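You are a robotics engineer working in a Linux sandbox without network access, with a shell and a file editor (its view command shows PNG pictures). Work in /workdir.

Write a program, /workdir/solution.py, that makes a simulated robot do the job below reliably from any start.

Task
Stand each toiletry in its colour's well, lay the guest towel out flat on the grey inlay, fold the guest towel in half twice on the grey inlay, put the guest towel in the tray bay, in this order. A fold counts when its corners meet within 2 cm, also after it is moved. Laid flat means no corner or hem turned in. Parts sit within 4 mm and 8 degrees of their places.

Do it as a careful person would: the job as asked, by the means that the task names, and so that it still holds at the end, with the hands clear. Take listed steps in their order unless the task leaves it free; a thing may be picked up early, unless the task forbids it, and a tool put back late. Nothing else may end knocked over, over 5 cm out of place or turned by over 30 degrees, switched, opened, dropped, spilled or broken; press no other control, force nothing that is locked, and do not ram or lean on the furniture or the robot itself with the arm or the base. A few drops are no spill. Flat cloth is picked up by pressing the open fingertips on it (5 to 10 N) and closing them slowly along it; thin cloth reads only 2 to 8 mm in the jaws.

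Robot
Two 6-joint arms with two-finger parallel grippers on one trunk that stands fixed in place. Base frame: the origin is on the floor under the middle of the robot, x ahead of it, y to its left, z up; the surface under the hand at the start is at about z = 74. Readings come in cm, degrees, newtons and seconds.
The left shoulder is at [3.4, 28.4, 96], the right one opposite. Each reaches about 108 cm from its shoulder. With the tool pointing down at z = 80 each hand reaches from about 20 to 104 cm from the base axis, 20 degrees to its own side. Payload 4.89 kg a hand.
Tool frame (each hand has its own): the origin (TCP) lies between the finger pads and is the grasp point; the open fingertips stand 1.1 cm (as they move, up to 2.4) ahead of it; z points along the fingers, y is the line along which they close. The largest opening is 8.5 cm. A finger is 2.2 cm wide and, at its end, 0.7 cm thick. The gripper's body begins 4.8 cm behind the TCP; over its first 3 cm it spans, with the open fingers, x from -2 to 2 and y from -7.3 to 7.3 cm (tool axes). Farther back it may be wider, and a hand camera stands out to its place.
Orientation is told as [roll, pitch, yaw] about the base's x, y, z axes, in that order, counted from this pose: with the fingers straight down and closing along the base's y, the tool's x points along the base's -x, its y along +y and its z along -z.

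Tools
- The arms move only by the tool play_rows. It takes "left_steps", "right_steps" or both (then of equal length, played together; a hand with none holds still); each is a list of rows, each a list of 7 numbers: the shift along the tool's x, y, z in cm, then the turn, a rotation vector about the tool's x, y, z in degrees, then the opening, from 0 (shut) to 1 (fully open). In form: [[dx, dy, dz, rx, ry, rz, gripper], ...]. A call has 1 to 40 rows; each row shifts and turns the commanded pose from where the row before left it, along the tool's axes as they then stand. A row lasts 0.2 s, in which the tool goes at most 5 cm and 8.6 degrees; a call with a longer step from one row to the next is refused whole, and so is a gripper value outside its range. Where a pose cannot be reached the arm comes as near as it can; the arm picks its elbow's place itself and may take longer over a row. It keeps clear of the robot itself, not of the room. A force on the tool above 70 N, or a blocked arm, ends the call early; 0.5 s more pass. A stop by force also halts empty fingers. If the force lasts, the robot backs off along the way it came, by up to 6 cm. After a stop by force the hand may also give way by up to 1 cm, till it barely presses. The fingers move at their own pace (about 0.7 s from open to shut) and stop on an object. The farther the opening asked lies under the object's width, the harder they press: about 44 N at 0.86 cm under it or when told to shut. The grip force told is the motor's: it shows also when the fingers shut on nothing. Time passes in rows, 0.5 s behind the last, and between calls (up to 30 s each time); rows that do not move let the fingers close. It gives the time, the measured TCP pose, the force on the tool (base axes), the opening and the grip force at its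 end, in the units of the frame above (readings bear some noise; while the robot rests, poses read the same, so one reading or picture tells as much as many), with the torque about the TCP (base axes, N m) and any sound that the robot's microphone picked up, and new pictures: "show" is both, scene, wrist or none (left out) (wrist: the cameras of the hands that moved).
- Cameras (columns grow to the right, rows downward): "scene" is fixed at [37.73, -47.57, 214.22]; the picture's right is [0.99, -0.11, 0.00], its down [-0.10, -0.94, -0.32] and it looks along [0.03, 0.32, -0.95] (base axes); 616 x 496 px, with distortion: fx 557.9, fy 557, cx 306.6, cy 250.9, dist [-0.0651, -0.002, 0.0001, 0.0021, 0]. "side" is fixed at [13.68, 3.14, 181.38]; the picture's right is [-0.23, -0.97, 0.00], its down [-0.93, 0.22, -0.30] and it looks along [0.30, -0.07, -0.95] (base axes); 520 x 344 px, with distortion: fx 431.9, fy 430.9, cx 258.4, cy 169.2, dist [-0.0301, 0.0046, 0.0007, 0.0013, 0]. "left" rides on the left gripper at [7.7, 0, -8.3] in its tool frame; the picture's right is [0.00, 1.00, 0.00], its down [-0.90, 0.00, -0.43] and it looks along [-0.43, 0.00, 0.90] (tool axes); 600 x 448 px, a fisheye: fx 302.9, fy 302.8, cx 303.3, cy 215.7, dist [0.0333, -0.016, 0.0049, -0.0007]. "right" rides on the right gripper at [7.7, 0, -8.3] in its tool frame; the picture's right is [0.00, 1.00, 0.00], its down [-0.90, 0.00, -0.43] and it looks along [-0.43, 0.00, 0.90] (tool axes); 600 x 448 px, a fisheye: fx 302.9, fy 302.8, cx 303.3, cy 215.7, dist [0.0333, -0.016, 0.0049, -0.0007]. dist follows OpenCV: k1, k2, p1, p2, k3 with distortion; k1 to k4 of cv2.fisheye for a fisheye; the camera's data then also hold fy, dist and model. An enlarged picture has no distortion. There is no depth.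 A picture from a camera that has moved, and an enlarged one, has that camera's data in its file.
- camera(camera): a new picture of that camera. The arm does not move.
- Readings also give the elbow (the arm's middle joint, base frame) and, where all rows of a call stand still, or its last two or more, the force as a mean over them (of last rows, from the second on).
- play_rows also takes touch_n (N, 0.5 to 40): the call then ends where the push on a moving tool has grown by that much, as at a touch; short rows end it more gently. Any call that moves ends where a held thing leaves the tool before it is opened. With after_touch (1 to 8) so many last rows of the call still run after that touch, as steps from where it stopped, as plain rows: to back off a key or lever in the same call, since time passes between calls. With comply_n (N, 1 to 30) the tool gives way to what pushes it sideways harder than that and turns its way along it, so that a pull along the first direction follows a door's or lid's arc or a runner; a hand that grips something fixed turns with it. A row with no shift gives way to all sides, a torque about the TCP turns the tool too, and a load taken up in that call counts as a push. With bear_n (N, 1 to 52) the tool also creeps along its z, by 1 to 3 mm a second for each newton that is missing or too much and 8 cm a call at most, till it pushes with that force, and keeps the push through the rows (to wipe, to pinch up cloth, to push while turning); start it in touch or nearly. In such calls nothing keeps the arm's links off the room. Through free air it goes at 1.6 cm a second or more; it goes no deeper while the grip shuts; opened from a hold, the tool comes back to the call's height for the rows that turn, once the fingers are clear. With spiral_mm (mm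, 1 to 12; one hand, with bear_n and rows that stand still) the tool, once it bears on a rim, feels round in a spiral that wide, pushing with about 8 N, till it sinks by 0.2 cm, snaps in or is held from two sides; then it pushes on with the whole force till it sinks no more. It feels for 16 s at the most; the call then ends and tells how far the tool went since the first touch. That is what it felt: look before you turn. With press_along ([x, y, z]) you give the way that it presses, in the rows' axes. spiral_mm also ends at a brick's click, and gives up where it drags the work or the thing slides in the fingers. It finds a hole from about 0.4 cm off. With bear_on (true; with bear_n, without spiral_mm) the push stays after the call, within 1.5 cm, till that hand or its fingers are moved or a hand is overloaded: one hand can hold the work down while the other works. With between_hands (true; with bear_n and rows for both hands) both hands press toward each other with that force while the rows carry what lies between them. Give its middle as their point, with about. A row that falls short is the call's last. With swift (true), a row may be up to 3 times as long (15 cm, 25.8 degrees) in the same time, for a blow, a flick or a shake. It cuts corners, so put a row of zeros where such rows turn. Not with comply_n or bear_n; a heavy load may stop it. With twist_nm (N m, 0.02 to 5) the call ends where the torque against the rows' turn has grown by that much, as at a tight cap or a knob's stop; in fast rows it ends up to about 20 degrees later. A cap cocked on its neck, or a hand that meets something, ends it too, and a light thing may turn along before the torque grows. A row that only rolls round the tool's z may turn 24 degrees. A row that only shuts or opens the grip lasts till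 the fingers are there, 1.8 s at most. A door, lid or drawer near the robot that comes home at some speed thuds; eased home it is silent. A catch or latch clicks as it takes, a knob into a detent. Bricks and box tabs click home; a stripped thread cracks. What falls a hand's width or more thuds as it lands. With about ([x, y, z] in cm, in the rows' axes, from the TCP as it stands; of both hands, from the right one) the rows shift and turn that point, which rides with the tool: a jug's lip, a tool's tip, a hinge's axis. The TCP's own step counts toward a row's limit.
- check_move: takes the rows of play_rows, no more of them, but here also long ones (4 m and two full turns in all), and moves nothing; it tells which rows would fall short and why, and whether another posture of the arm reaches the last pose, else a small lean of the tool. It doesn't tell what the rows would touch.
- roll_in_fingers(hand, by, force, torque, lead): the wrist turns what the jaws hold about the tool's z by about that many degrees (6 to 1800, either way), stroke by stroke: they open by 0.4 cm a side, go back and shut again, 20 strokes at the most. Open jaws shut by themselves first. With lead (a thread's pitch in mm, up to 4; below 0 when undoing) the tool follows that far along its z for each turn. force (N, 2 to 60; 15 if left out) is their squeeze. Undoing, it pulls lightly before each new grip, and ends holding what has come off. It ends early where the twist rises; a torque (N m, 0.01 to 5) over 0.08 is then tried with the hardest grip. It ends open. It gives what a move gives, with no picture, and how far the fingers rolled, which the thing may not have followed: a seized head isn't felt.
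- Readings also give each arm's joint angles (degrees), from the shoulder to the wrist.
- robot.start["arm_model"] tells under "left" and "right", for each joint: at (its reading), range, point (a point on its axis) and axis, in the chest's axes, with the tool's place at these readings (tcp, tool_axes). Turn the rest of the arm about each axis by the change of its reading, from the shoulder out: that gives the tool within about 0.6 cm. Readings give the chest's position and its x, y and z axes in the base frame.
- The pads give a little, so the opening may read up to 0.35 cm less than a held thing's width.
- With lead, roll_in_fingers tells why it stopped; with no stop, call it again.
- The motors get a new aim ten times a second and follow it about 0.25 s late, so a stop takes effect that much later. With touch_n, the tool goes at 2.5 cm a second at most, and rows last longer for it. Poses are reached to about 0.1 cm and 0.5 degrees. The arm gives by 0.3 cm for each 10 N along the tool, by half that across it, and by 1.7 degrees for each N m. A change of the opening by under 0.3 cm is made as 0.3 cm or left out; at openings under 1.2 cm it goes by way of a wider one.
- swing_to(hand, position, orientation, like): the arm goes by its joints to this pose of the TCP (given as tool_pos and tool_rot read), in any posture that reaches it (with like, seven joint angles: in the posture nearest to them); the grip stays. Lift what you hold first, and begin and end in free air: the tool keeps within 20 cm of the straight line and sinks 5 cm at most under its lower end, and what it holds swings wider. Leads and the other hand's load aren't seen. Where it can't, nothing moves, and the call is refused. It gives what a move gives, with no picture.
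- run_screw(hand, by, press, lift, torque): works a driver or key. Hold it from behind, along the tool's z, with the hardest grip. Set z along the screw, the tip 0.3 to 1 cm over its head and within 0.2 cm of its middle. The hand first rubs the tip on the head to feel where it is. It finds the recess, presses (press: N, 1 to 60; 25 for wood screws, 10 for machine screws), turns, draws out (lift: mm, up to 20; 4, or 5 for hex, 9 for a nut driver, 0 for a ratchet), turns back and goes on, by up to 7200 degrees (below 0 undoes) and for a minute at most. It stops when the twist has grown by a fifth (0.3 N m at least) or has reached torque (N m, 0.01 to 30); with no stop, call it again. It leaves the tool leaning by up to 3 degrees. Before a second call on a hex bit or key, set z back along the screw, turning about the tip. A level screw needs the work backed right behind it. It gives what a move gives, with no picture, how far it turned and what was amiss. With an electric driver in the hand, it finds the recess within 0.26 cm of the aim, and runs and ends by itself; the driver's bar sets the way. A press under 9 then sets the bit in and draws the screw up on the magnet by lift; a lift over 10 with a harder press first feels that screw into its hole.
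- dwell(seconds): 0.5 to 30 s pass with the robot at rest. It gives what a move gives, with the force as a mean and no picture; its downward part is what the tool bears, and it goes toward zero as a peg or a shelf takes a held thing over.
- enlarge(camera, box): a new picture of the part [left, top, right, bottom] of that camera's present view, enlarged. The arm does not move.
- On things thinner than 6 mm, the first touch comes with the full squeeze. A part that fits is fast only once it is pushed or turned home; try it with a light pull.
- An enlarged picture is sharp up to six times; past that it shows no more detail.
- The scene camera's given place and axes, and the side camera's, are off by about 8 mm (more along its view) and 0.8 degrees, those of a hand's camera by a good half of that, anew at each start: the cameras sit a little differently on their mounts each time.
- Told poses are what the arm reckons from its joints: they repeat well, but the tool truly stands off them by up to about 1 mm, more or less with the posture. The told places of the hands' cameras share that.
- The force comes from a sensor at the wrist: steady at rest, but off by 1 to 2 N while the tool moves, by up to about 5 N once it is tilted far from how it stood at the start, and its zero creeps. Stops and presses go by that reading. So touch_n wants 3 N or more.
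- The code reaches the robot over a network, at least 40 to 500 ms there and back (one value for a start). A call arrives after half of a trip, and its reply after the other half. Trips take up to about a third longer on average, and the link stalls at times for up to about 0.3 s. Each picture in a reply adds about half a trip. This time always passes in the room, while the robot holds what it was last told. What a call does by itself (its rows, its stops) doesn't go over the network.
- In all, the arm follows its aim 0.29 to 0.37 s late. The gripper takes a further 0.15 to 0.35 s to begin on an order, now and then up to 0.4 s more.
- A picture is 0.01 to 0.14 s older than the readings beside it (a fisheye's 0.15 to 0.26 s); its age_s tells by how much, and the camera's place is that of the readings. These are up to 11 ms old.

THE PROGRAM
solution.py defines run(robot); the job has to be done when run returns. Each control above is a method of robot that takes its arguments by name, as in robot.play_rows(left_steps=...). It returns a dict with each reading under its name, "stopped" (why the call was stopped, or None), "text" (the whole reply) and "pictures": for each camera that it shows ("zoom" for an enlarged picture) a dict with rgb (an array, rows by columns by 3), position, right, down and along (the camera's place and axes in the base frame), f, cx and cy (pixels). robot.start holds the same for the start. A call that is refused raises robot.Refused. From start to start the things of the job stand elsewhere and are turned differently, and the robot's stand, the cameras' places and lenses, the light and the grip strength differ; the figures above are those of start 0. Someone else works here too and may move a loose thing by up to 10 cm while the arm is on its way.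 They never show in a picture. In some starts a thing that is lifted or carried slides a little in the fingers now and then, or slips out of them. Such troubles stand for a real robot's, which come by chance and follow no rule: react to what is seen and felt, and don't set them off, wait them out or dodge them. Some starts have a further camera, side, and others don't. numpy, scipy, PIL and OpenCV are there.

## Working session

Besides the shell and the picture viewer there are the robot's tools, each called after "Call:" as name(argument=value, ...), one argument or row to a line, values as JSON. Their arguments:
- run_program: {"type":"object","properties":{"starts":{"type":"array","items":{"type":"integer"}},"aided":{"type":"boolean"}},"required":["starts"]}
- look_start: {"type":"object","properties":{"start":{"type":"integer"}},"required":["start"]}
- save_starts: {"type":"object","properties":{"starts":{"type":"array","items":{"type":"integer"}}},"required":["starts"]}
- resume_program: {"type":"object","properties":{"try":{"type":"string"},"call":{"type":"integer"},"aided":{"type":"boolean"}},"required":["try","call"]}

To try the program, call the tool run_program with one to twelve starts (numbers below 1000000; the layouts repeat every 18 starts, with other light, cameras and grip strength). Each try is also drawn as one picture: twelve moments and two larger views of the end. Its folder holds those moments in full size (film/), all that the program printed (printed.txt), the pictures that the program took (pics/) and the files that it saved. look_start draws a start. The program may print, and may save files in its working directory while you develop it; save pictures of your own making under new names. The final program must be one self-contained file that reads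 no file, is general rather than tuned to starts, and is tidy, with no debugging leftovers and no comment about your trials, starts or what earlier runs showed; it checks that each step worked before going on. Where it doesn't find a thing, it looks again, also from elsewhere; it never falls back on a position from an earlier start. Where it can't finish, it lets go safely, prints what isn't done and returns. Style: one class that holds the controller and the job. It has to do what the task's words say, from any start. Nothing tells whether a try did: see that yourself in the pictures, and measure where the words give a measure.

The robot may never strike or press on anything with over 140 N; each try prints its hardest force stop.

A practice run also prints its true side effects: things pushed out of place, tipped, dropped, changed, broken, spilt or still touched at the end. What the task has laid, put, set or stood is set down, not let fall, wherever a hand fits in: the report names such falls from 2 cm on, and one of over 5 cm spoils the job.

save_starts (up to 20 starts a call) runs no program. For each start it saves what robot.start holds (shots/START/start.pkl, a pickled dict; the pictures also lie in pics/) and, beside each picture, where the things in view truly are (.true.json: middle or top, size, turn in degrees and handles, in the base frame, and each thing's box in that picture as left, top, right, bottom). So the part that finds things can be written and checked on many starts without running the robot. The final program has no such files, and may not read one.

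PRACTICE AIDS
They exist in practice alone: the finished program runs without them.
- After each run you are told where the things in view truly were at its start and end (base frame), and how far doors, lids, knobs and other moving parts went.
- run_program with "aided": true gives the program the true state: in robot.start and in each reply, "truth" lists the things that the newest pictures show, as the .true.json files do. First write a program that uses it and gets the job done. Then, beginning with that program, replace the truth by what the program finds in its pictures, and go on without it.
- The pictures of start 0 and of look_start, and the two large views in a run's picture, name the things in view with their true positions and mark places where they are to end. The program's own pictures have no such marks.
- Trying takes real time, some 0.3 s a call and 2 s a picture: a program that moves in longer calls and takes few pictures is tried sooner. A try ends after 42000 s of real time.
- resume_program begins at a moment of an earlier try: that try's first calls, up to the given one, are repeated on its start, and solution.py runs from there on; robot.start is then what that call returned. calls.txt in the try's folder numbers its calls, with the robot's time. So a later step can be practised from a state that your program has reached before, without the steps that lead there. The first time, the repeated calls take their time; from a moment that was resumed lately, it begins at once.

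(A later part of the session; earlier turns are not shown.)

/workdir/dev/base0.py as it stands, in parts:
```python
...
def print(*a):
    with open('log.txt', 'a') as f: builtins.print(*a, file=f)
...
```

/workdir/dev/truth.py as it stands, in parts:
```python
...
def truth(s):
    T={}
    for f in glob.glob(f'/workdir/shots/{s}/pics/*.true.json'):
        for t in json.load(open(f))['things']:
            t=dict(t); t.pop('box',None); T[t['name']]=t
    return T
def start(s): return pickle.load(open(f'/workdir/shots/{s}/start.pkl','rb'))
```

View /workdir/view/a.png

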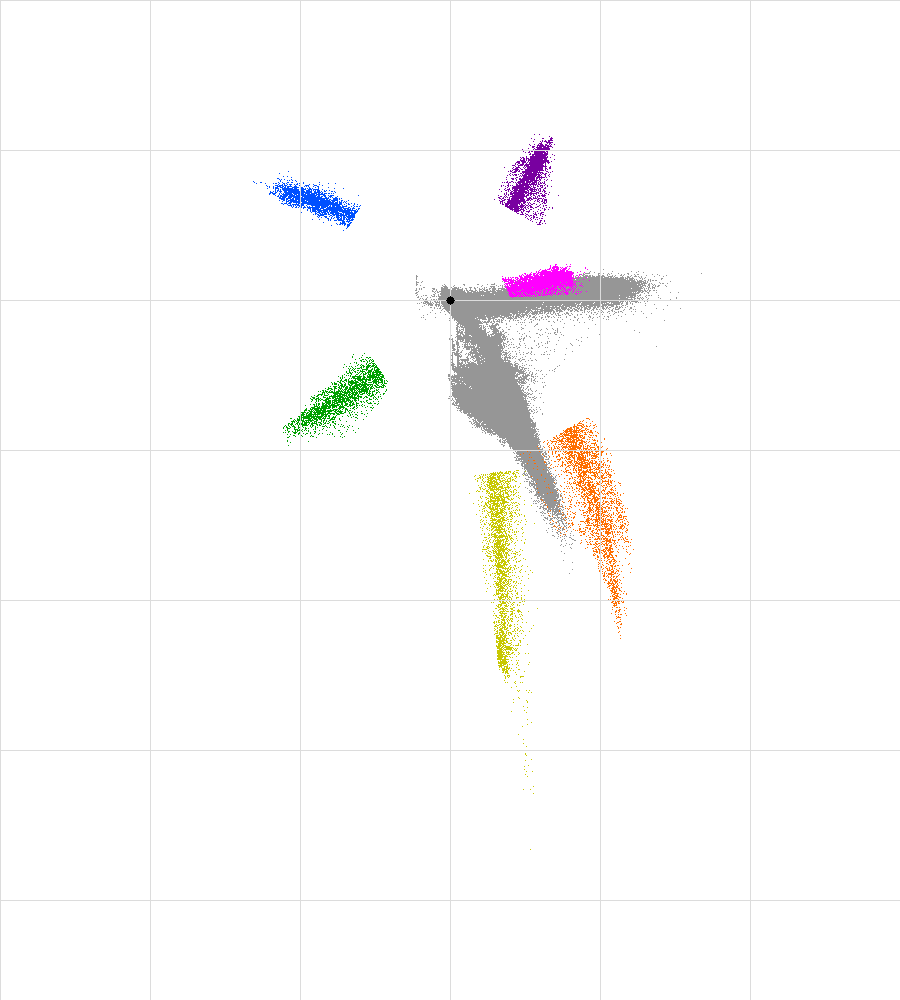

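```bash
cd /workdir && ls . dev runs shots | head -150 && cat dev/base0.py && cat dev/e7.py
```

```text
.:
dev
pics
runs
shots
solution.py
start0
view

dev:
base0.py
c1.py
c2.py
c3.py
c4.py
cal0_left.npy
cal0_right.npy
cam.py
e1.py
e2.py
e3.py
e4.py
e5.py
e6.py
e7.py
mont.py
show.sh
truth.py

runs:
002_start0
003_start7
004_start7
005_start7
006_start16
006_start2
007_start15
007_start16
007_start2
007_start6
008_start15
008_start16
008_start2
008_start6
008_start7
008_start8

shots:
0
1
10
11
12
13
14
15
16
17
18
19
2
20
21
22
23
24
25
26
27
28
29
3
30
31
32
33
34
35
36
37
4
5
6
7
8
9
import pickle, time, builtins
def print(*a):
    with open('log.txt', 'a') as f: builtins.print(*a, file=f)
import numpy as np, cv2
from scipy.spatial.transform import Rotation as Rot
np.set_printoptions(precision=2, suppress=True, linewidth=160)
DOWN = np.diag([-1.0, 1.0, -1.0])
HANDS = ("left", "right")
def turn(axis, deg):
    a = np.asarray(axis, float)
    return Rot.from_rotvec(a / np.linalg.norm(a) * np.radians(deg)).as_matrix()
def att(yaw=0, pitch=0, roll=0):
    return turn([0,0,1], yaw) @ turn([0,1,0], pitch) @ turn([1,0,0], roll) @ DOWN
class X:
    def __init__(s, robot):
        s.robot = robot; s.r = robot.start
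        s.g = {h: (1.0 if s.r[h+'_grip_width'] > 8.3 else 0.0 if s.r[h+'_finger_force'] > 5 else s.r[h+'_grip_width']/8.5) for h in HANDS}
        s.n = 0; s.T = {}; s.t0 = time.time(); s.note(s.r)
    def note(s, r):
        if 'left_tool_pos' in r: s.r = r
        for t in r.get('truth') or []: s.T[t['name']] = t
        return r
    def pose(s, h):
        return np.array(s.r[h+'_tool_pos']), Rot.from_euler('xyz', s.r[h+'_tool_rot'], degrees=True).as_matrix() @ DOWN
    def st(s, tag=''):
        print('%-10s t=%.1f real=%.0f' % (tag, s.r['t'], time.time()-s.t0), *[(s.r[h+'_tool_pos'], s.r[h+'_tool_rot'], s.r[h+'_wrist_force'], s.r[h+'_grip_width']) for h in HANDS], s.r['stopped'])
    def rows(s, rows, **kw):
        n = len(next(iter(rows.values())))
        for i in range(0, n, 40):
            r = s.note(s.robot.play_rows(**{h+'_steps': [[float(x) for x in w] for w in v[i:i+40]] for h, v in rows.items()}, **kw))
            if r['stopped']: break
        return r
    def move(s, goals, speed=20, spin=38, grip=None, smooth=1, **kw):
        goals = {h: (v if isinstance(v, list) else [v]) for h, v in goals.items()}
        if grip: s.g.update(grip)
        path = {h: [s.pose(h)] for h in goals}
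        for k in range(len(next(iter(goals.values())))):
            seg = {}; n = 1
            for h in goals:
                p0, R0 = path[h][-1]; p1, R1 = goals[h][k]
                p1 = p0 if p1 is None else np.array(p1, float); R1 = R0 if R1 is None else R1
                w = Rot.from_matrix(R0.T @ R1).as_rotvec(); seg[h] = (p0, p1-p0, w, R0)
                n = max(n, int(np.ceil(np.linalg.norm(p1-p0)/(speed*.2))), int(np.ceil(np.degrees(np.linalg.norm(w))/(spin*.2))))
            for h, (p0, d, w, R0) in seg.items():
                path[h] += [(p0+d*i/n, R0 @ Rot.from_rotvec(w*i/n).as_matrix()) for i in range(1, n+1)]
        rows = {}
        for h, P in path.items():
            P = P[:1]*(smooth-1) + P + P[-1:]*(smooth-1)
            P = [(np.mean([p for p, _ in P[i:i+smooth]], 0), Rot.from_matrix([R for _, R in P[i:i+smooth]]).mean().as_matrix()) for i in range(len(P)-smooth+1)]
            rows[h] = [[*(R.T @ (q-p)), *np.degrees(Rot.from_matrix(R.T @ S).as_rotvec()), s.g[h]] for (p, R), (q, S) in zip(P, P[1:])]
        return s.rows(rows, **kw)
    def grip(s, g, n=1, **kw):
        rows = {h: [[0]*6+[s.g[h]+(v-s.g[h])*(i+1)/n] for i in range(n)] for h, v in g.items()}
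        s.g.update(g)
        return s.rows(rows, **kw)
    def pic(s, cam, tag=''):
        r = s.note(s.robot.camera(camera=cam)); p = r['pictures'][cam]
        s.n += 1
        pickle.dump(dict(pic=p, cam=cam, pose={h: s.pose(h) for h in HANDS}, truth=r.get('truth')), open('p%03d_%s_%s.pkl' % (s.n, cam, tag), 'wb'))
        return p
    def towel(s, tag=''):
        t = s.T['guest towel']; print(tag, 'TOWEL', {k: v for k, v in t.items() if k not in ('name', 'box', 'corners')}); return np.array(t['own_corners'])
    def pinch(s, goals, w=4.5, f=7, n=8, z0=77.0):
        """goals: hand -> (xy, R)"""
        s.move({h: [([*p[:2], 84], R), ([*p[:2], z0], R)] for h, (p, R) in goals.items()}, grip={h: w/8.5 for h in goals})
        rows = {h: [[0]*6+[w/8.5]]*6 + [[0]*6+[w/8.5*(1-(i+1)/n)] for i in range(n)] + [[0]*7]*2 for h in goals}
        s.g.update({h: 0 for h in goals})
        r = s.rows(rows, bear_n=f); s.st('pinched')
        return r
    def tension(s):
        r = s.rows({h: [[0]*6+[s.g[h]]]*2 for h in HANDS})
        d = s.pose('left')[0]-s.pose('right')[0]; d /= np.linalg.norm(d)
        return (np.array(r['right_wrist_force'])-r['left_wrist_force']) @ d / 2
def unit(v): v = np.array(v, float); return v/np.linalg.norm(v)
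def ang(d): return np.degrees(np.arctan2(d[1], d[0]))
def pinch2(x, goals, w=3.0, f=7, n=4):
    """goals: hand -> (xy of the finger that stays, R, side of that finger along tool y)"""
    x.move({h: [([*(p-sd*w/2*R[:2,1]), 82], R), ([*(p-sd*w/2*R[:2,1]), 77.2], R)] for h, (p, R, sd) in goals.items()}, grip={h: w/8.5 for h in goals})
    rows = {h: [[0]*6+[w/8.5]]*5 + [[0, sd*w/2/n, 0,0,0,0, w/8.5*(1-(i+1)/n)] for i in range(n)] + [[0]*7]*1 for h, (p, R, sd) in goals.items()}
    x.g.update({h: 0 for h in goals})
    x.rows(rows, bear_n=f); x.st('pinched2')
def run(robot):
    x = X(robot)
    var = {51.8: 0, 64.59: 1, 64.42: 2, 52.75: 3, 68.22: 4, 49.38: 5}[x.r['left_tool_pos'][0]]
    C = x.towel(); ix, iy = x.T['grey inlay']['top'][:2]; ex = ix-22
    c = C[3]; d = unit((np.array(x.T['guest towel']['centre'])-c)[:2])
    p = c[:2] + 2.5*d
    x.move({'left': ([*p, 90], att(ang(d))), 'right': ([52,iy-18,92], att(90,-5))})
    x.pinch({'left': (p, att(ang(d)))}, n=4)
    x.move({'left': [([*p, 84], None), ([ix-6,iy-7,128], att(-60,-25))]}, speed=20, smooth=6); x.st()
    x.move({'left': [([ix-6,iy+9,119], att(-75,-10)), ([ix-6,iy+26,106], att(-90,0))]}, speed=15, smooth=6); x.st(); x.pic('scene'); C = x.towel()
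    c = C[1]; d = unit((np.array(x.T['guest towel']['centre'])-c)[:2])
    p = c[:2] + 2.0*d
    x.pinch({'right': (p, att(ang(d)))}, n=4)
    def both(px, w, z, yaw): return {'right': ([px,iy-w/2,z], att(yaw)), 'left': ([px,iy+w/2,z], att(-yaw))}
    def seq(*L): return {h: [l[h] for l in L] for h in HANDS}
    x.move(seq(both(ix-10, 44, 106, 90), both(ex-5, 44, 106, 90), both(ex-5, 44, 88, 90)), smooth=5); x.st()
    x.move(seq(both(ix+3, 44, 84, 90), both(ix+12, 44, 79, 90)), speed=15, smooth=3)
    x.grip({'left': 0.5}, 1); 
    x.move({'left': [([ix+12,iy+20,88], None), ([ix-6,iy+10,90], att(-10,10))]}); x.pic('scene'); C = x.towel()
    c = C[0]; d = unit(unit((C[3]-c)[:2])+unit((C[1]-c)[:2]))
    p = c[:2] + 2.5*d
    x.pinch({'left': (p, att(ang(d)))}, n=4)
    x.move(both(ix-8, 34, 111, 100), smooth=4); t0 = x.tension()
    for w in (36,37,38,39,40,41,42):
        x.move(both(ix-8, w, 111, 100), speed=5); t = x.tension()-t0; print(w, t)
        if t > 1.5: break
    w -= 0.7
    x.move(seq(both(ex-5, w, 111, 100), both(ex-5, w, 92, 100)), smooth=5); x.st()
    x.move(seq(both(ix, w, 82, 135), both(ix+12.5, w, 77.3, 135)), speed=15, smooth=3); x.st()
    x.grip({'right': 0.5, 'left': .5}, 3)
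    def look():
        x.move({h: [(x.pose(h)[0]+[0,0,6], None), ([ix+2, iy+sg*14, 100], att(0, 20))] for h, sg in zip(HANDS, (1, -1))}, grip={'left': 1, 'right': 1}); x.pic('right'); x.pic('left'); return x.towel()
    C = look()
    # fold right short edge to the left
    o = np.argsort(C[:,1]); Rr = sorted(o[:2], key=lambda i: C[i,0]); Ll = sorted(o[2:], key=lambda i: C[i,0])
    u = unit((C[Ll].mean(0)-C[Rr].mean(0))[:2]); v = np.array([u[1], -u[0]])
    inn, w, tilt = [(2.2, 3.0, 0), (2.2, 3.0, 40), (3.0, 4.0, 0), (3.0, 4.0, 40), (3.2, 2.6, 0), (3.2, 2.6, 40)][var]
    R = att(ang(v))
    src = {'right': C[Rr[0],:2]+inn*u+1.5*v, 'left': C[Rr[1],:2]+inn*u-1.5*v}
    dst = {'right': C[Ll[0],:2]-inn*u+1.5*v, 'left': C[Ll[1],:2]-inn*u-1.5*v}
    x.move({h: ([*src[h], 92], R) for h in HANDS})
    pinch2(x, {h: (src[h], R, 1) for h in HANDS}, w); x.pic('right'); x.pic('left')
    W = {h: [] for h in HANDS}
    for s_, z in ((.08, 5), (.25, 11), (.5, 15), (.75, 11), (.95, 4), (1, 1)):
        for h in HANDS:
            Rt = turn([*v, 0], -tilt*s_) @ R
            W[h].append((np.array([*(src[h]+(dst[h]-src[h])*s_), 74.4+z]) - 2.4*Rt[:,2], Rt))
    x.move(W, speed=14, smooth=3); x.st('folded'); x.pic('right'); x.pic('left'); x.towel('held')
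    x.grip({'right': 0.45, 'left': .45}, 2); x.pic('right'); x.pic('left'); x.towel('open')
    x.move({h: (x.pose(h)[0]+[0,0,10], R) for h in HANDS}); x.pic('right'); x.pic('left'); x.towel('clear')
```

```bash
cd /workdir && cat dev/cam.py dev/c1.py dev/truth.py dev/mont.py dev/show.sh dev/c4.py
```

```text
import numpy as np, cv2, pickle, glob, json
from types import SimpleNamespace as NS
from scipy.spatial.transform import Rotation as Rot
from scipy.optimize import least_squares
np.set_printoptions(precision=2,suppress=True,linewidth=170)
def mk(p,c=np.zeros(6)):
    R=np.column_stack([p['right'],p['down'],p['along']])
    return NS(rgb=p['rgb'],pos=np.array(p['position'])+R@c[:3],rot=R@Rot.from_rotvec(np.radians(c[3:])).as_matrix(),p=p)
def project(v,P):
    q=(np.asarray(P,float)-v.pos)@v.rot; r=np.hypot(q[...,0],q[...,1])+1e-9; t=np.arctan2(r,q[...,2]); k=v.p['dist']; t2=t*t
    s=t*(1+t2*(k[0]+t2*(k[1]+t2*(k[2]+t2*k[3]))))/r
    return np.stack([v.p['cx']+v.p['f']*s*q[...,0],v.p['cy']+v.p['fy']*s*q[...,1]],-1)
def rays(v,uv):
    uv=np.asarray(uv,float); x=(uv[...,0]-v.p['cx'])/v.p['f']; y=(uv[...,1]-v.p['cy'])/v.p['fy']; d=np.hypot(x,y)+1e-9; t=d.copy(); k=v.p['dist']
    for _ in range(6):
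        t2=t*t; t=d/(1+t2*(k[0]+t2*(k[1]+t2*(k[2]+t2*k[3]))))
    return np.stack([np.sin(t)*x/d,np.sin(t)*y/d,np.cos(t)],-1)@v.rot.T
def hit(v,uv,z):
    r=rays(v,uv); return v.pos+r*((z-v.pos[2])/r[...,2])[...,None]
def samp(img,uv): uv=uv.astype(np.float32); return cv2.remap(img,uv[...,0],uv[...,1],cv2.INTER_LINEAR)
def top(v,x0,x1,y0,y1,z,res):
    X,Y=np.meshgrid(np.arange(x0,x1,res),np.arange(y0,y1,res),indexing='ij')
    return samp(v.rgb,project(v,np.stack([X,Y,0*X+z],-1)))
def loadpic(f):
    p=json.load(open(f.replace('.png','.json'))); p['rgb']=cv2.imread(f)[...,::-1].copy(); return p
from cam import *
D=[pickle.load(open(f,'rb')) for f in sorted(glob.glob('../runs/002_start0/p0*.pkl'))]
half=np.array([19,25.])
def edges(v,pose,span):
    out=[]; c,s=np.cos(pose[2]),np.sin(pose[2]); A=np.array([[c,-s],[s,c]])
    f=v.rgb.astype(np.float32)
    for ax in (0,1):
      for sg in (-1,1):
        n=np.zeros(2); n[ax]=sg; t=np.zeros(2); t[1-ax]=1
        L=n*half+np.arange(-half[1-ax]+1,half[1-ax]-.9,.5)[:,None]*t
        P=np.c_[L@A.T+pose[:2],np.full(len(L),74.)]
        u=project(v,P); tt=project(v,P+np.r_[A@t,0]*.1)-u; tt/=np.linalg.norm(tt,axis=1)[:,None]
        nn=np.c_[tt[:,1],-tt[:,0]]; sc=((project(v,P+np.r_[A@n,0]*.1)-u)*nn).sum(1)*10; nn*=np.sign(sc)[:,None]; sc=abs(sc)
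        k=np.arange(-span,span+.1,.5); U=u[:,None]+k[None,:,None]*nn[:,None]
        S=sum(samp(f,U+j*tt[:,None]) for j in (-2,-1,0,1,2))/5
        for i in range(len(P)):
            s_=S[i]; w=(s_[:,0]-s_[:,2]); g=w[8:]-w[:-8]; j=np.argmax(g)+4
            if j<12 or j>len(k)-13: continue
            a=s_[j-12:j-7].mean(0); b=s_[j+8:j+13].mean(0)
            if s_[j-12:j+13].min()<40 or sc[i]<3: continue
            l=np.log(b/a)
            if not(.25<l[0]-l[2]<1.2 and .3<(l[1]-l[2])/(l[0]-l[2])<.85 and abs(l[1])<.3): continue
            ww=(w[j-8:j+9]-(a[0]-a[2]))/((b[0]-b[2])-(a[0]-a[2]))
            e=k[j]+.5*(8.5-ww.sum())
            out.append([*(u[i]+e*nn[i]),ax,sg,sc[i]])
    return np.array(out)
for h in ('left','right'):
  for sub,freez in (([0,1,2,3,4,5],0),([0,1,2,3,4,5],1),([0,1,2],0),([0,1,2],1),([0,2,3],0),([0],0)):
    ps=[d['pic'] for d in D if d['cam']==h]; ps=[ps[i] for i in sub]
    x=np.r_[np.zeros(6),56.3,-1.2,0,74,0]
    for span in (20,9):
        E=[edges(mk(p,x[:6]),x[6:9],span) for p in ps]
        def res(x):
            c,s=np.cos(x[8]),np.sin(x[8]); A=np.array([[c,-s],[s,c]]); r=[]
            for p,e in zip(ps,E):
                if not len(e): continue
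                L=(hit(mk(p,x[:6]),e[:,:2],x[9])[:,:2]-x[6:8])@A; ax=e[:,2].astype(int)
                r.append((L[np.arange(len(e)),ax]*e[:,3]-half[ax])*e[:,4]-x[10])
            return np.r_[np.concatenate(r),x[:6]*.5,(x[9]-74)*(.1 if freez else 100),x[10]]
        o=least_squares(res,x,loss='soft_l1',f_scale=.3); x=o.x
    print(h,sub,x,len(o.fun),np.median(abs(o.fun)).round(3))
    if len(sub)==6 and not freez: np.save(f'cal0_{h}.npy',x[:6])
import json,glob,pickle
def truth(s):
    T={}
    for f in glob.glob(f'/workdir/shots/{s}/pics/*.true.json'):
        for t in json.load(open(f))['things']:
            t=dict(t); t.pop('box',None); T[t['name']]=t
    return T
def start(s): return pickle.load(open(f'/workdir/shots/{s}/start.pkl','rb'))
import sys,cv2,numpy as np
def mont(ims,cols,out,scale=1.0,labels=None):
    ims=[cv2.imread(i) if isinstance(i,str) else i for i in ims]
    ims=[cv2.resize(i,None,fx=scale,fy=scale,interpolation=cv2.INTER_AREA if scale<1 else cv2.INTER_CUBIC) for i in ims]
    h=max(i.shape[0] for i in ims); w=max(i.shape[1] for i in ims)
    rows=(len(ims)+cols-1)//cols
    M=np.zeros((rows*h,cols*w,3),np.uint8)
    for k,i in enumerate(ims):
        if i.ndim==2: i=cv2.cvtColor(i,cv2.COLOR_GRAY2BGR)
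        i=i.copy()
        if labels:
            cv2.putText(i,str(labels[k]),(4,16),0,0.55,(0,0,0),3);cv2.putText(i,str(labels[k]),(4,16),0,0.55,(0,255,255),1)
        M[k//cols*h:k//cols*h+i.shape[0],k%cols*w:k%cols*w+i.shape[1]]=i
    cv2.imwrite(out,M)
if __name__=='__main__':
    out,cols,scale=sys.argv[1],int(sys.argv[2]),float(sys.argv[3])
    fs=sys.argv[4:]
    mont(fs,cols,out,scale,['/'.join(f.split('/')[-3:]).replace('pics/','').replace('.png','').replace('.jpg','') for f in fs])
#!/bin/bash
# usage: show.sh [cols] [scale] [pattern]
cd /workdir; n=$(ls runs | tail -1 | cut -c1-3); ls -d runs/${n}_*
python3 dev/mont.py view/a.jpg ${1:-3} ${2:-1} $(ls runs/${n}_*/pics/*${3}*.png | grep -v /000_)
from cam import *
from truth import *
K={'lip balm pot':(0,160,0),'sun lotion flask':(0,200,200),'bath salts jar':(160,0,120),'hand cream flask':(255,0,255),'mouthwash flask':(255,80,0),'bath oil flask':(0,110,255)}
im=np.full((1000,900,3),255,np.uint8); S={}
def put(uv,c):
    x=np.clip((uv[:,0]*300+450).astype(int),0,899); y=np.clip((300-uv[:,1]*300).astype(int),0,999); im[y,x]=c
for s in range(38):
    T=truth(s); d=start(s)
    for h in ('right','left'):
        v=mk(d['pictures'][h]); v.rgb=cv2.GaussianBlur(v.rgb.astype(np.float32),(0,0),.8)+4; ix,iy=T['grey inlay']['top'][:2]
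        a=top(v,ix-17,ix+17,iy-23,iy+20,74,.3).reshape(-1,3).astype(float); a=a[a.min(1)>60]
        l=np.log(a); u=l[:,0]-l[:,1]; g=np.median(a[u<np.percentile(u,15)+.08],0)
        ch=lambda a:np.log(a/g)[:,[0,2]]-np.log(a/g)[:,[1]]
        if h=='right':
            a=top(v,ix-20,ix+30,iy-50,iy+8,75,.4).reshape(-1,3); S.setdefault('bg',[]).append(ch(a[a.max(1)>60])); continue
        for n in K:
            t=T[n]; c=np.array(t['centre']); uv=project(v,c)
            if not(25<uv[1]<260): continue
            a=v.rgb[int(uv[1])-22:int(uv[1])+22,int(uv[0])-22:int(uv[0])+22].reshape(-1,3); a=ch(a[a.max(1)>50])
            ref={'lip':(-.6,-.4),'sun':(.15,-1.3),'bath s':(.4,.7),'hand':(.38,.17),'mou':(-.8,.45),'bath o':(.6,-1.1)}; r=np.array([v_ for k,v_ in ref.items() if n.startswith(k)][0])
            cs=a@r/np.linalg.norm(r)/np.linalg.norm(a,axis=1); S.setdefault(n,[]).append(a[(cs>.93)&(a@r/(r@r)>.45)])
put(np.concatenate(S['bg']),(150,150,150))
for n,c in K.items():
    a=np.concatenate(S[n]); put(a[::2],c); print(n,np.percentile(np.degrees(np.arctan2(a[:,1],a[:,0])),[5,25,50,75,95]),np.percentile(np.hypot(*a.T),[25,50,75,95]))
for k in np.arange(-2,1.5,.5): cv2.line(im,(int(k*300+450),0),(int(k*300+450),999),(220,220,220)); cv2.line(im,(0,int(300-k*300)),(899,int(300-k*300)),(220,220,220))
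cv2.circle(im,(450,300),4,(0,0,0),-1); cv2.imwrite('../view/a.png',im)
```

View /workdir/start0/pics/000_scene.png

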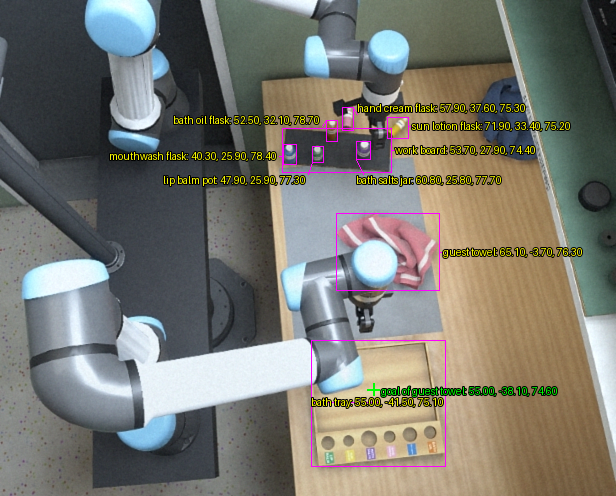

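```bash
cd /workdir && ls runs/002_start0 runs/002_start0/pics | head -80; python3 dev/mont.py view/a.jpg 4 0.7 $(ls runs/002_start0/pics/*.png | grep -v -e scene -e side | head -20); cd dev; python3 -c "
from truth import *
import numpy as np
d=start(0); print(d['arm_model']['left']); print(d['arm_model']['right'])
for s in range(18):
    T=truth(s); I=np.array(T['grey inlay']['top']); print(s,I[:2],'board',np.round(np.array(T['work board']['centre'])-I,1)[:2],T['work board'].get('yaw',T['work board'].get('turn')), ' | '.join('%s %s'%(n[:6],' '.join('%.1f'%x for x in np.array(T[n]['centre'])-I)) for n in T if n.split()[-1] in ('pot','flask','jar')))
print(truth(0)['bath oil flask'],truth(0)['bath tray'])
"
```

```text
runs/002_start0:
calls.txt
film
film.png
p001_left_.pkl
p002_right_.pkl
p003_left_.pkl
p004_right_.pkl
p005_left_.pkl
p006_right_.pkl
p007_left_.pkl
p008_right_.pkl
p009_left_.pkl
p010_right_.pkl
p011_left_.pkl
p012_right_.pkl
pics
printed.txt
solution.py
zoom1.pkl
zoom2.pkl

runs/002_start0/pics:
000_left.json
000_left.png
000_right.json
000_right.png
000_scene.json
000_scene.png
000_side.json
000_side.png
002_left.json
002_left.png
003_right.json
003_right.png
006_left.json
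006_left.png
007_right.json
007_right.png
010_left.json
010_left.png
011_right.json
011_right.png
013_left.json
013_left.png
014_right.json
014_right.png
017_left.json
017_left.png
018_right.json
018_right.png
021_left.json
021_left.png
022_right.json
022_right.png
023_zoom.json
023_zoom.png
024_zoom.json
024_zoom.png
{'at': [10.83, 13.0, 0.0, 94.45, 107.45, 89.99, 10.82], 'range': [[-170.0, 170.0], [-95.0, 112.0], [0.0, 0.0], [2.0, 164.0], [-66.0, 273.0], [-170.0, 170.0], [-175.0, 175.0]], 'point': [[6.0, 42.0, 0.0], [3.41, 28.45, 0.0], [3.41, 28.45, 0.0], [15.26, 39.51, 41.41], [51.99, 32.49, 29.65], [49.6, 20.01, 29.65], [59.43, 18.13, 19.65]], 'axis': [[0.0, 0.0, -1.0], [0.1879, 0.9822, 0.0], [0.0, 0.0, 0.0], [0.1879, 0.9822, 0.0], [-0.1879, -0.9822, 0.0], [0.9822, -0.1879, 0.0], [0.0, 0.0001, 1.0]], 'slides': [False, False, False, False, False, False, False], 'tcp': [59.42, 18.13, 5.45], 'tool_axes': [[-1.0, 0.0003, 0.0], [0.0003, 1.0, -0.0001], [0.0, -0.0001, -1.0]]}
{'at': [8.4, 2.71, 0.0, 110.07, 112.8, 89.96, 8.34], 'range': [[-170.0, 170.0], [-95.0, 112.0], [0.0, 0.0], [2.0, 164.0], [-66.0, 273.0], [-170.0, 170.0], [-175.0, 175.0]], 'point': [[6.0, -42.0, 0.0], [3.98, -28.35, 0.0], [3.98, -28.35, 0.0], [7.89, -41.01, 42.45], [43.64, -35.74, 27.27], [41.79, -23.17, 27.27], [51.68, -21.7, 17.28]], 'axis': [[0.0, 0.0, 1.0], [-0.1461, 0.9893, 0.0], [0.0, 0.0, 0.0], [-0.1461, 0.9893, 0.0], [0.1461, -0.9893, 0.0], [-0.9893, -0.1461, -0.0003], [0.0002, 0.0007, -1.0]], 'slides': [False, False, False, False, False, False, False], 'tcp': [51.68, -21.69, 3.07], 'tool_axes': [[-1.0, -0.0011, -0.0002], [-0.0011, 1.0, 0.0007], [0.0002, 0.0007, -1.0]]}
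0 [56. -1.] board [-2.3 28.9] -100.0 bath o -3.5 33.1 4.7 | mouthw -15.7 26.9 4.4 | hand c 1.9 38.6 1.3 | bath s 4.8 26.8 3.7 | sun lo 15.9 34.4 1.2 | lip ba -8.1 26.9 3.3
1 [56. -1.] board [-1.8 31.5] -90.0 bath o -8.1 34.9 4.7 | mouthw 11.3 20.0 1.6 | hand c -3.1 22.6 1.3 | bath s 3.6 36.8 3.7 | sun lo 12.3 35.6 4.5 | lip ba -15.3 22.4 1.5
2 [56. -1.] board [-2.2 29.8] -86.0 bath o 0.0 28.8 4.7 | mouthw 11.4 33.8 4.4 | hand c -16.4 28.2 4.3 | bath s 0.2 40.4 1.8 | sun lo -5.1 26.7 4.5 | lip ba -4.7 34.1 3.3
3 [61.  4.] board [-0.5 30.8] -90.0 bath o -2.3 20.2 1.4 | mouthw 10.2 20.3 1.6 | hand c -9.8 30.6 4.3 | bath s -20.1 35.1 1.8 | sun lo -11.0 26.0 4.5 | lip ba -1.6 33.9 3.3
4 [56. -1.] board [-2.4 30.9] -93.0 bath o -7.6 33.6 4.7 | mouthw 10.8 19.4 1.6 | hand c -16.6 31.8 4.3 | bath s -4.9 26.3 3.7 | sun lo 0.3 40.3 1.2 | lip ba -11.9 22.2 1.5
5 [56. -6.] board [-0.4 30.9] -86.0 bath o -19.2 30.6 1.4 | mouthw 12.2 29.3 4.4 | hand c 7.0 41.0 1.3 | bath s 14.2 35.3 3.7 | sun lo 2.6 21.8 1.2 | lip ba -8.5 35.2 3.3
6 [61.  4.] board [-0.7 32.4] -107.0 bath o -0.3 37.7 4.7 | mouthw 13.7 31.2 4.4 | hand c -4.7 30.9 4.3 | bath s 6.2 26.2 3.7 | sun lo -9.8 31.8 4.5 | lip ba -13.9 33.7 3.3
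7 [56. -1.] board [ 0.1 29. ] -84.0 bath o 2.3 29.8 4.7 | mouthw 14.1 35.3 4.4 | hand c -18.2 26.7 1.3 | bath s 14.5 26.0 3.7 | sun lo 5.1 24.5 4.5 | lip ba -11.0 36.0 1.5
8 [56. -1.] board [-1.  31.5] -90.0 bath o -7.6 31.8 4.7 | mouthw -20.8 23.9 1.6 | hand c -3.9 26.6 4.3 | bath s 13.7 36.8 3.7 | sun lo -13.6 36.7 4.5 | lip ba 1.9 34.4 3.3
9 [56. -1.] board [-3.  30.8] -88.0 bath o -2.8 36.2 4.7 | mouthw -10.7 33.6 4.4 | hand c 4.8 35.1 4.3 | bath s 4.3 20.1 1.8 | sun lo -14.6 28.0 4.5 | lip ba -6.1 26.7 3.3
10 [56. -1.] board [ 1.3 32.5] -93.0 bath o -16.8 24.8 3.8 | mouthw 13.6 29.4 4.4 | hand c 4.9 41.9 1.3 | bath s 12.9 35.5 3.7 | sun lo 6.3 34.4 4.5 | lip ba -9.4 25.8 2.4
11 [56. -6.] board [-1.  31.5] -90.0 bath o 3.4 22.1 1.4 | mouthw -0.5 36.5 4.4 | hand c -5.2 22.5 1.3 | bath s 10.3 34.8 3.7 | sun lo -8.4 33.6 4.5 | lip ba -10.4 21.9 1.5
12 [61. -6.] board [-1.  31.5] -90.0 bath o 5.5 31.1 4.7 | mouthw -9.3 27.4 4.4 | hand c -1.2 22.6 1.3 | bath s 2.5 36.2 3.7 | sun lo 18.5 37.4 1.2 | lip ba -12.4 36.3 3.3
13 [56. -6.] board [-2.3 31.7] -86.0 bath o -11.2 42.2 1.4 | mouthw -4.1 28.7 4.4 | hand c -4.8 38.5 3.4 | bath s 11.0 36.7 3.7 | sun lo -12.6 28.7 4.5 | lip ba -8.9 21.4 1.5
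14 [56. -1.] board [-0.7 32.8] -92.0 bath o -14.8 35.3 4.7 | mouthw 14.8 20.2 1.6 | hand c -8.4 35.4 4.3 | bath s 2.1 35.9 3.7 | sun lo -1.9 28.2 4.5 | lip ba -12.8 28.1 3.3
15 [61. -6.] board [ 0.4 33.1] -101.0 bath o -9.6 38.5 4.7 | mouthw 19.4 27.9 1.6 | hand c -2.9 29.4 4.3 | bath s 7.0 42.0 1.8 | sun lo -1.7 38.5 4.5 | lip ba -13.6 33.6 3.3
16 [56. -1.] board [-0.9 31.5] -89.0 bath o 1.5 36.6 4.7 | mouthw -3.4 29.6 4.4 | hand c -15.0 27.2 4.3 | bath s 10.3 37.1 3.7 | sun lo -5.4 35.5 4.5 | lip ba -13.3 41.2 1.5
17 [56. -1.] board [-1.8 31.7] -87.0 bath o -15.2 30.7 4.7 | mouthw 2.1 21.9 1.6 | hand c 12.7 25.2 3.4 | bath s 2.3 42.3 1.8 | sun lo -3.9 28.4 4.5 | lip ba -9.9 21.9 1.5
{'name': 'bath oil flask', 'centre': [52.5, 32.1, 78.7], 'size': [2.8, 2.8, 7.6], 'yaw': 101.0, 'tilt': 0, 'foot_top_z': [74.9, 82.5]} {'name': 'bath tray', 'centre': [55.0, -41.5, 75.1], 'size': [27.0, 30.0, 2.2], 'yaw': -90.0, 'tilt': 0, 'foot_top_z': [74.0, 76.2]}
```

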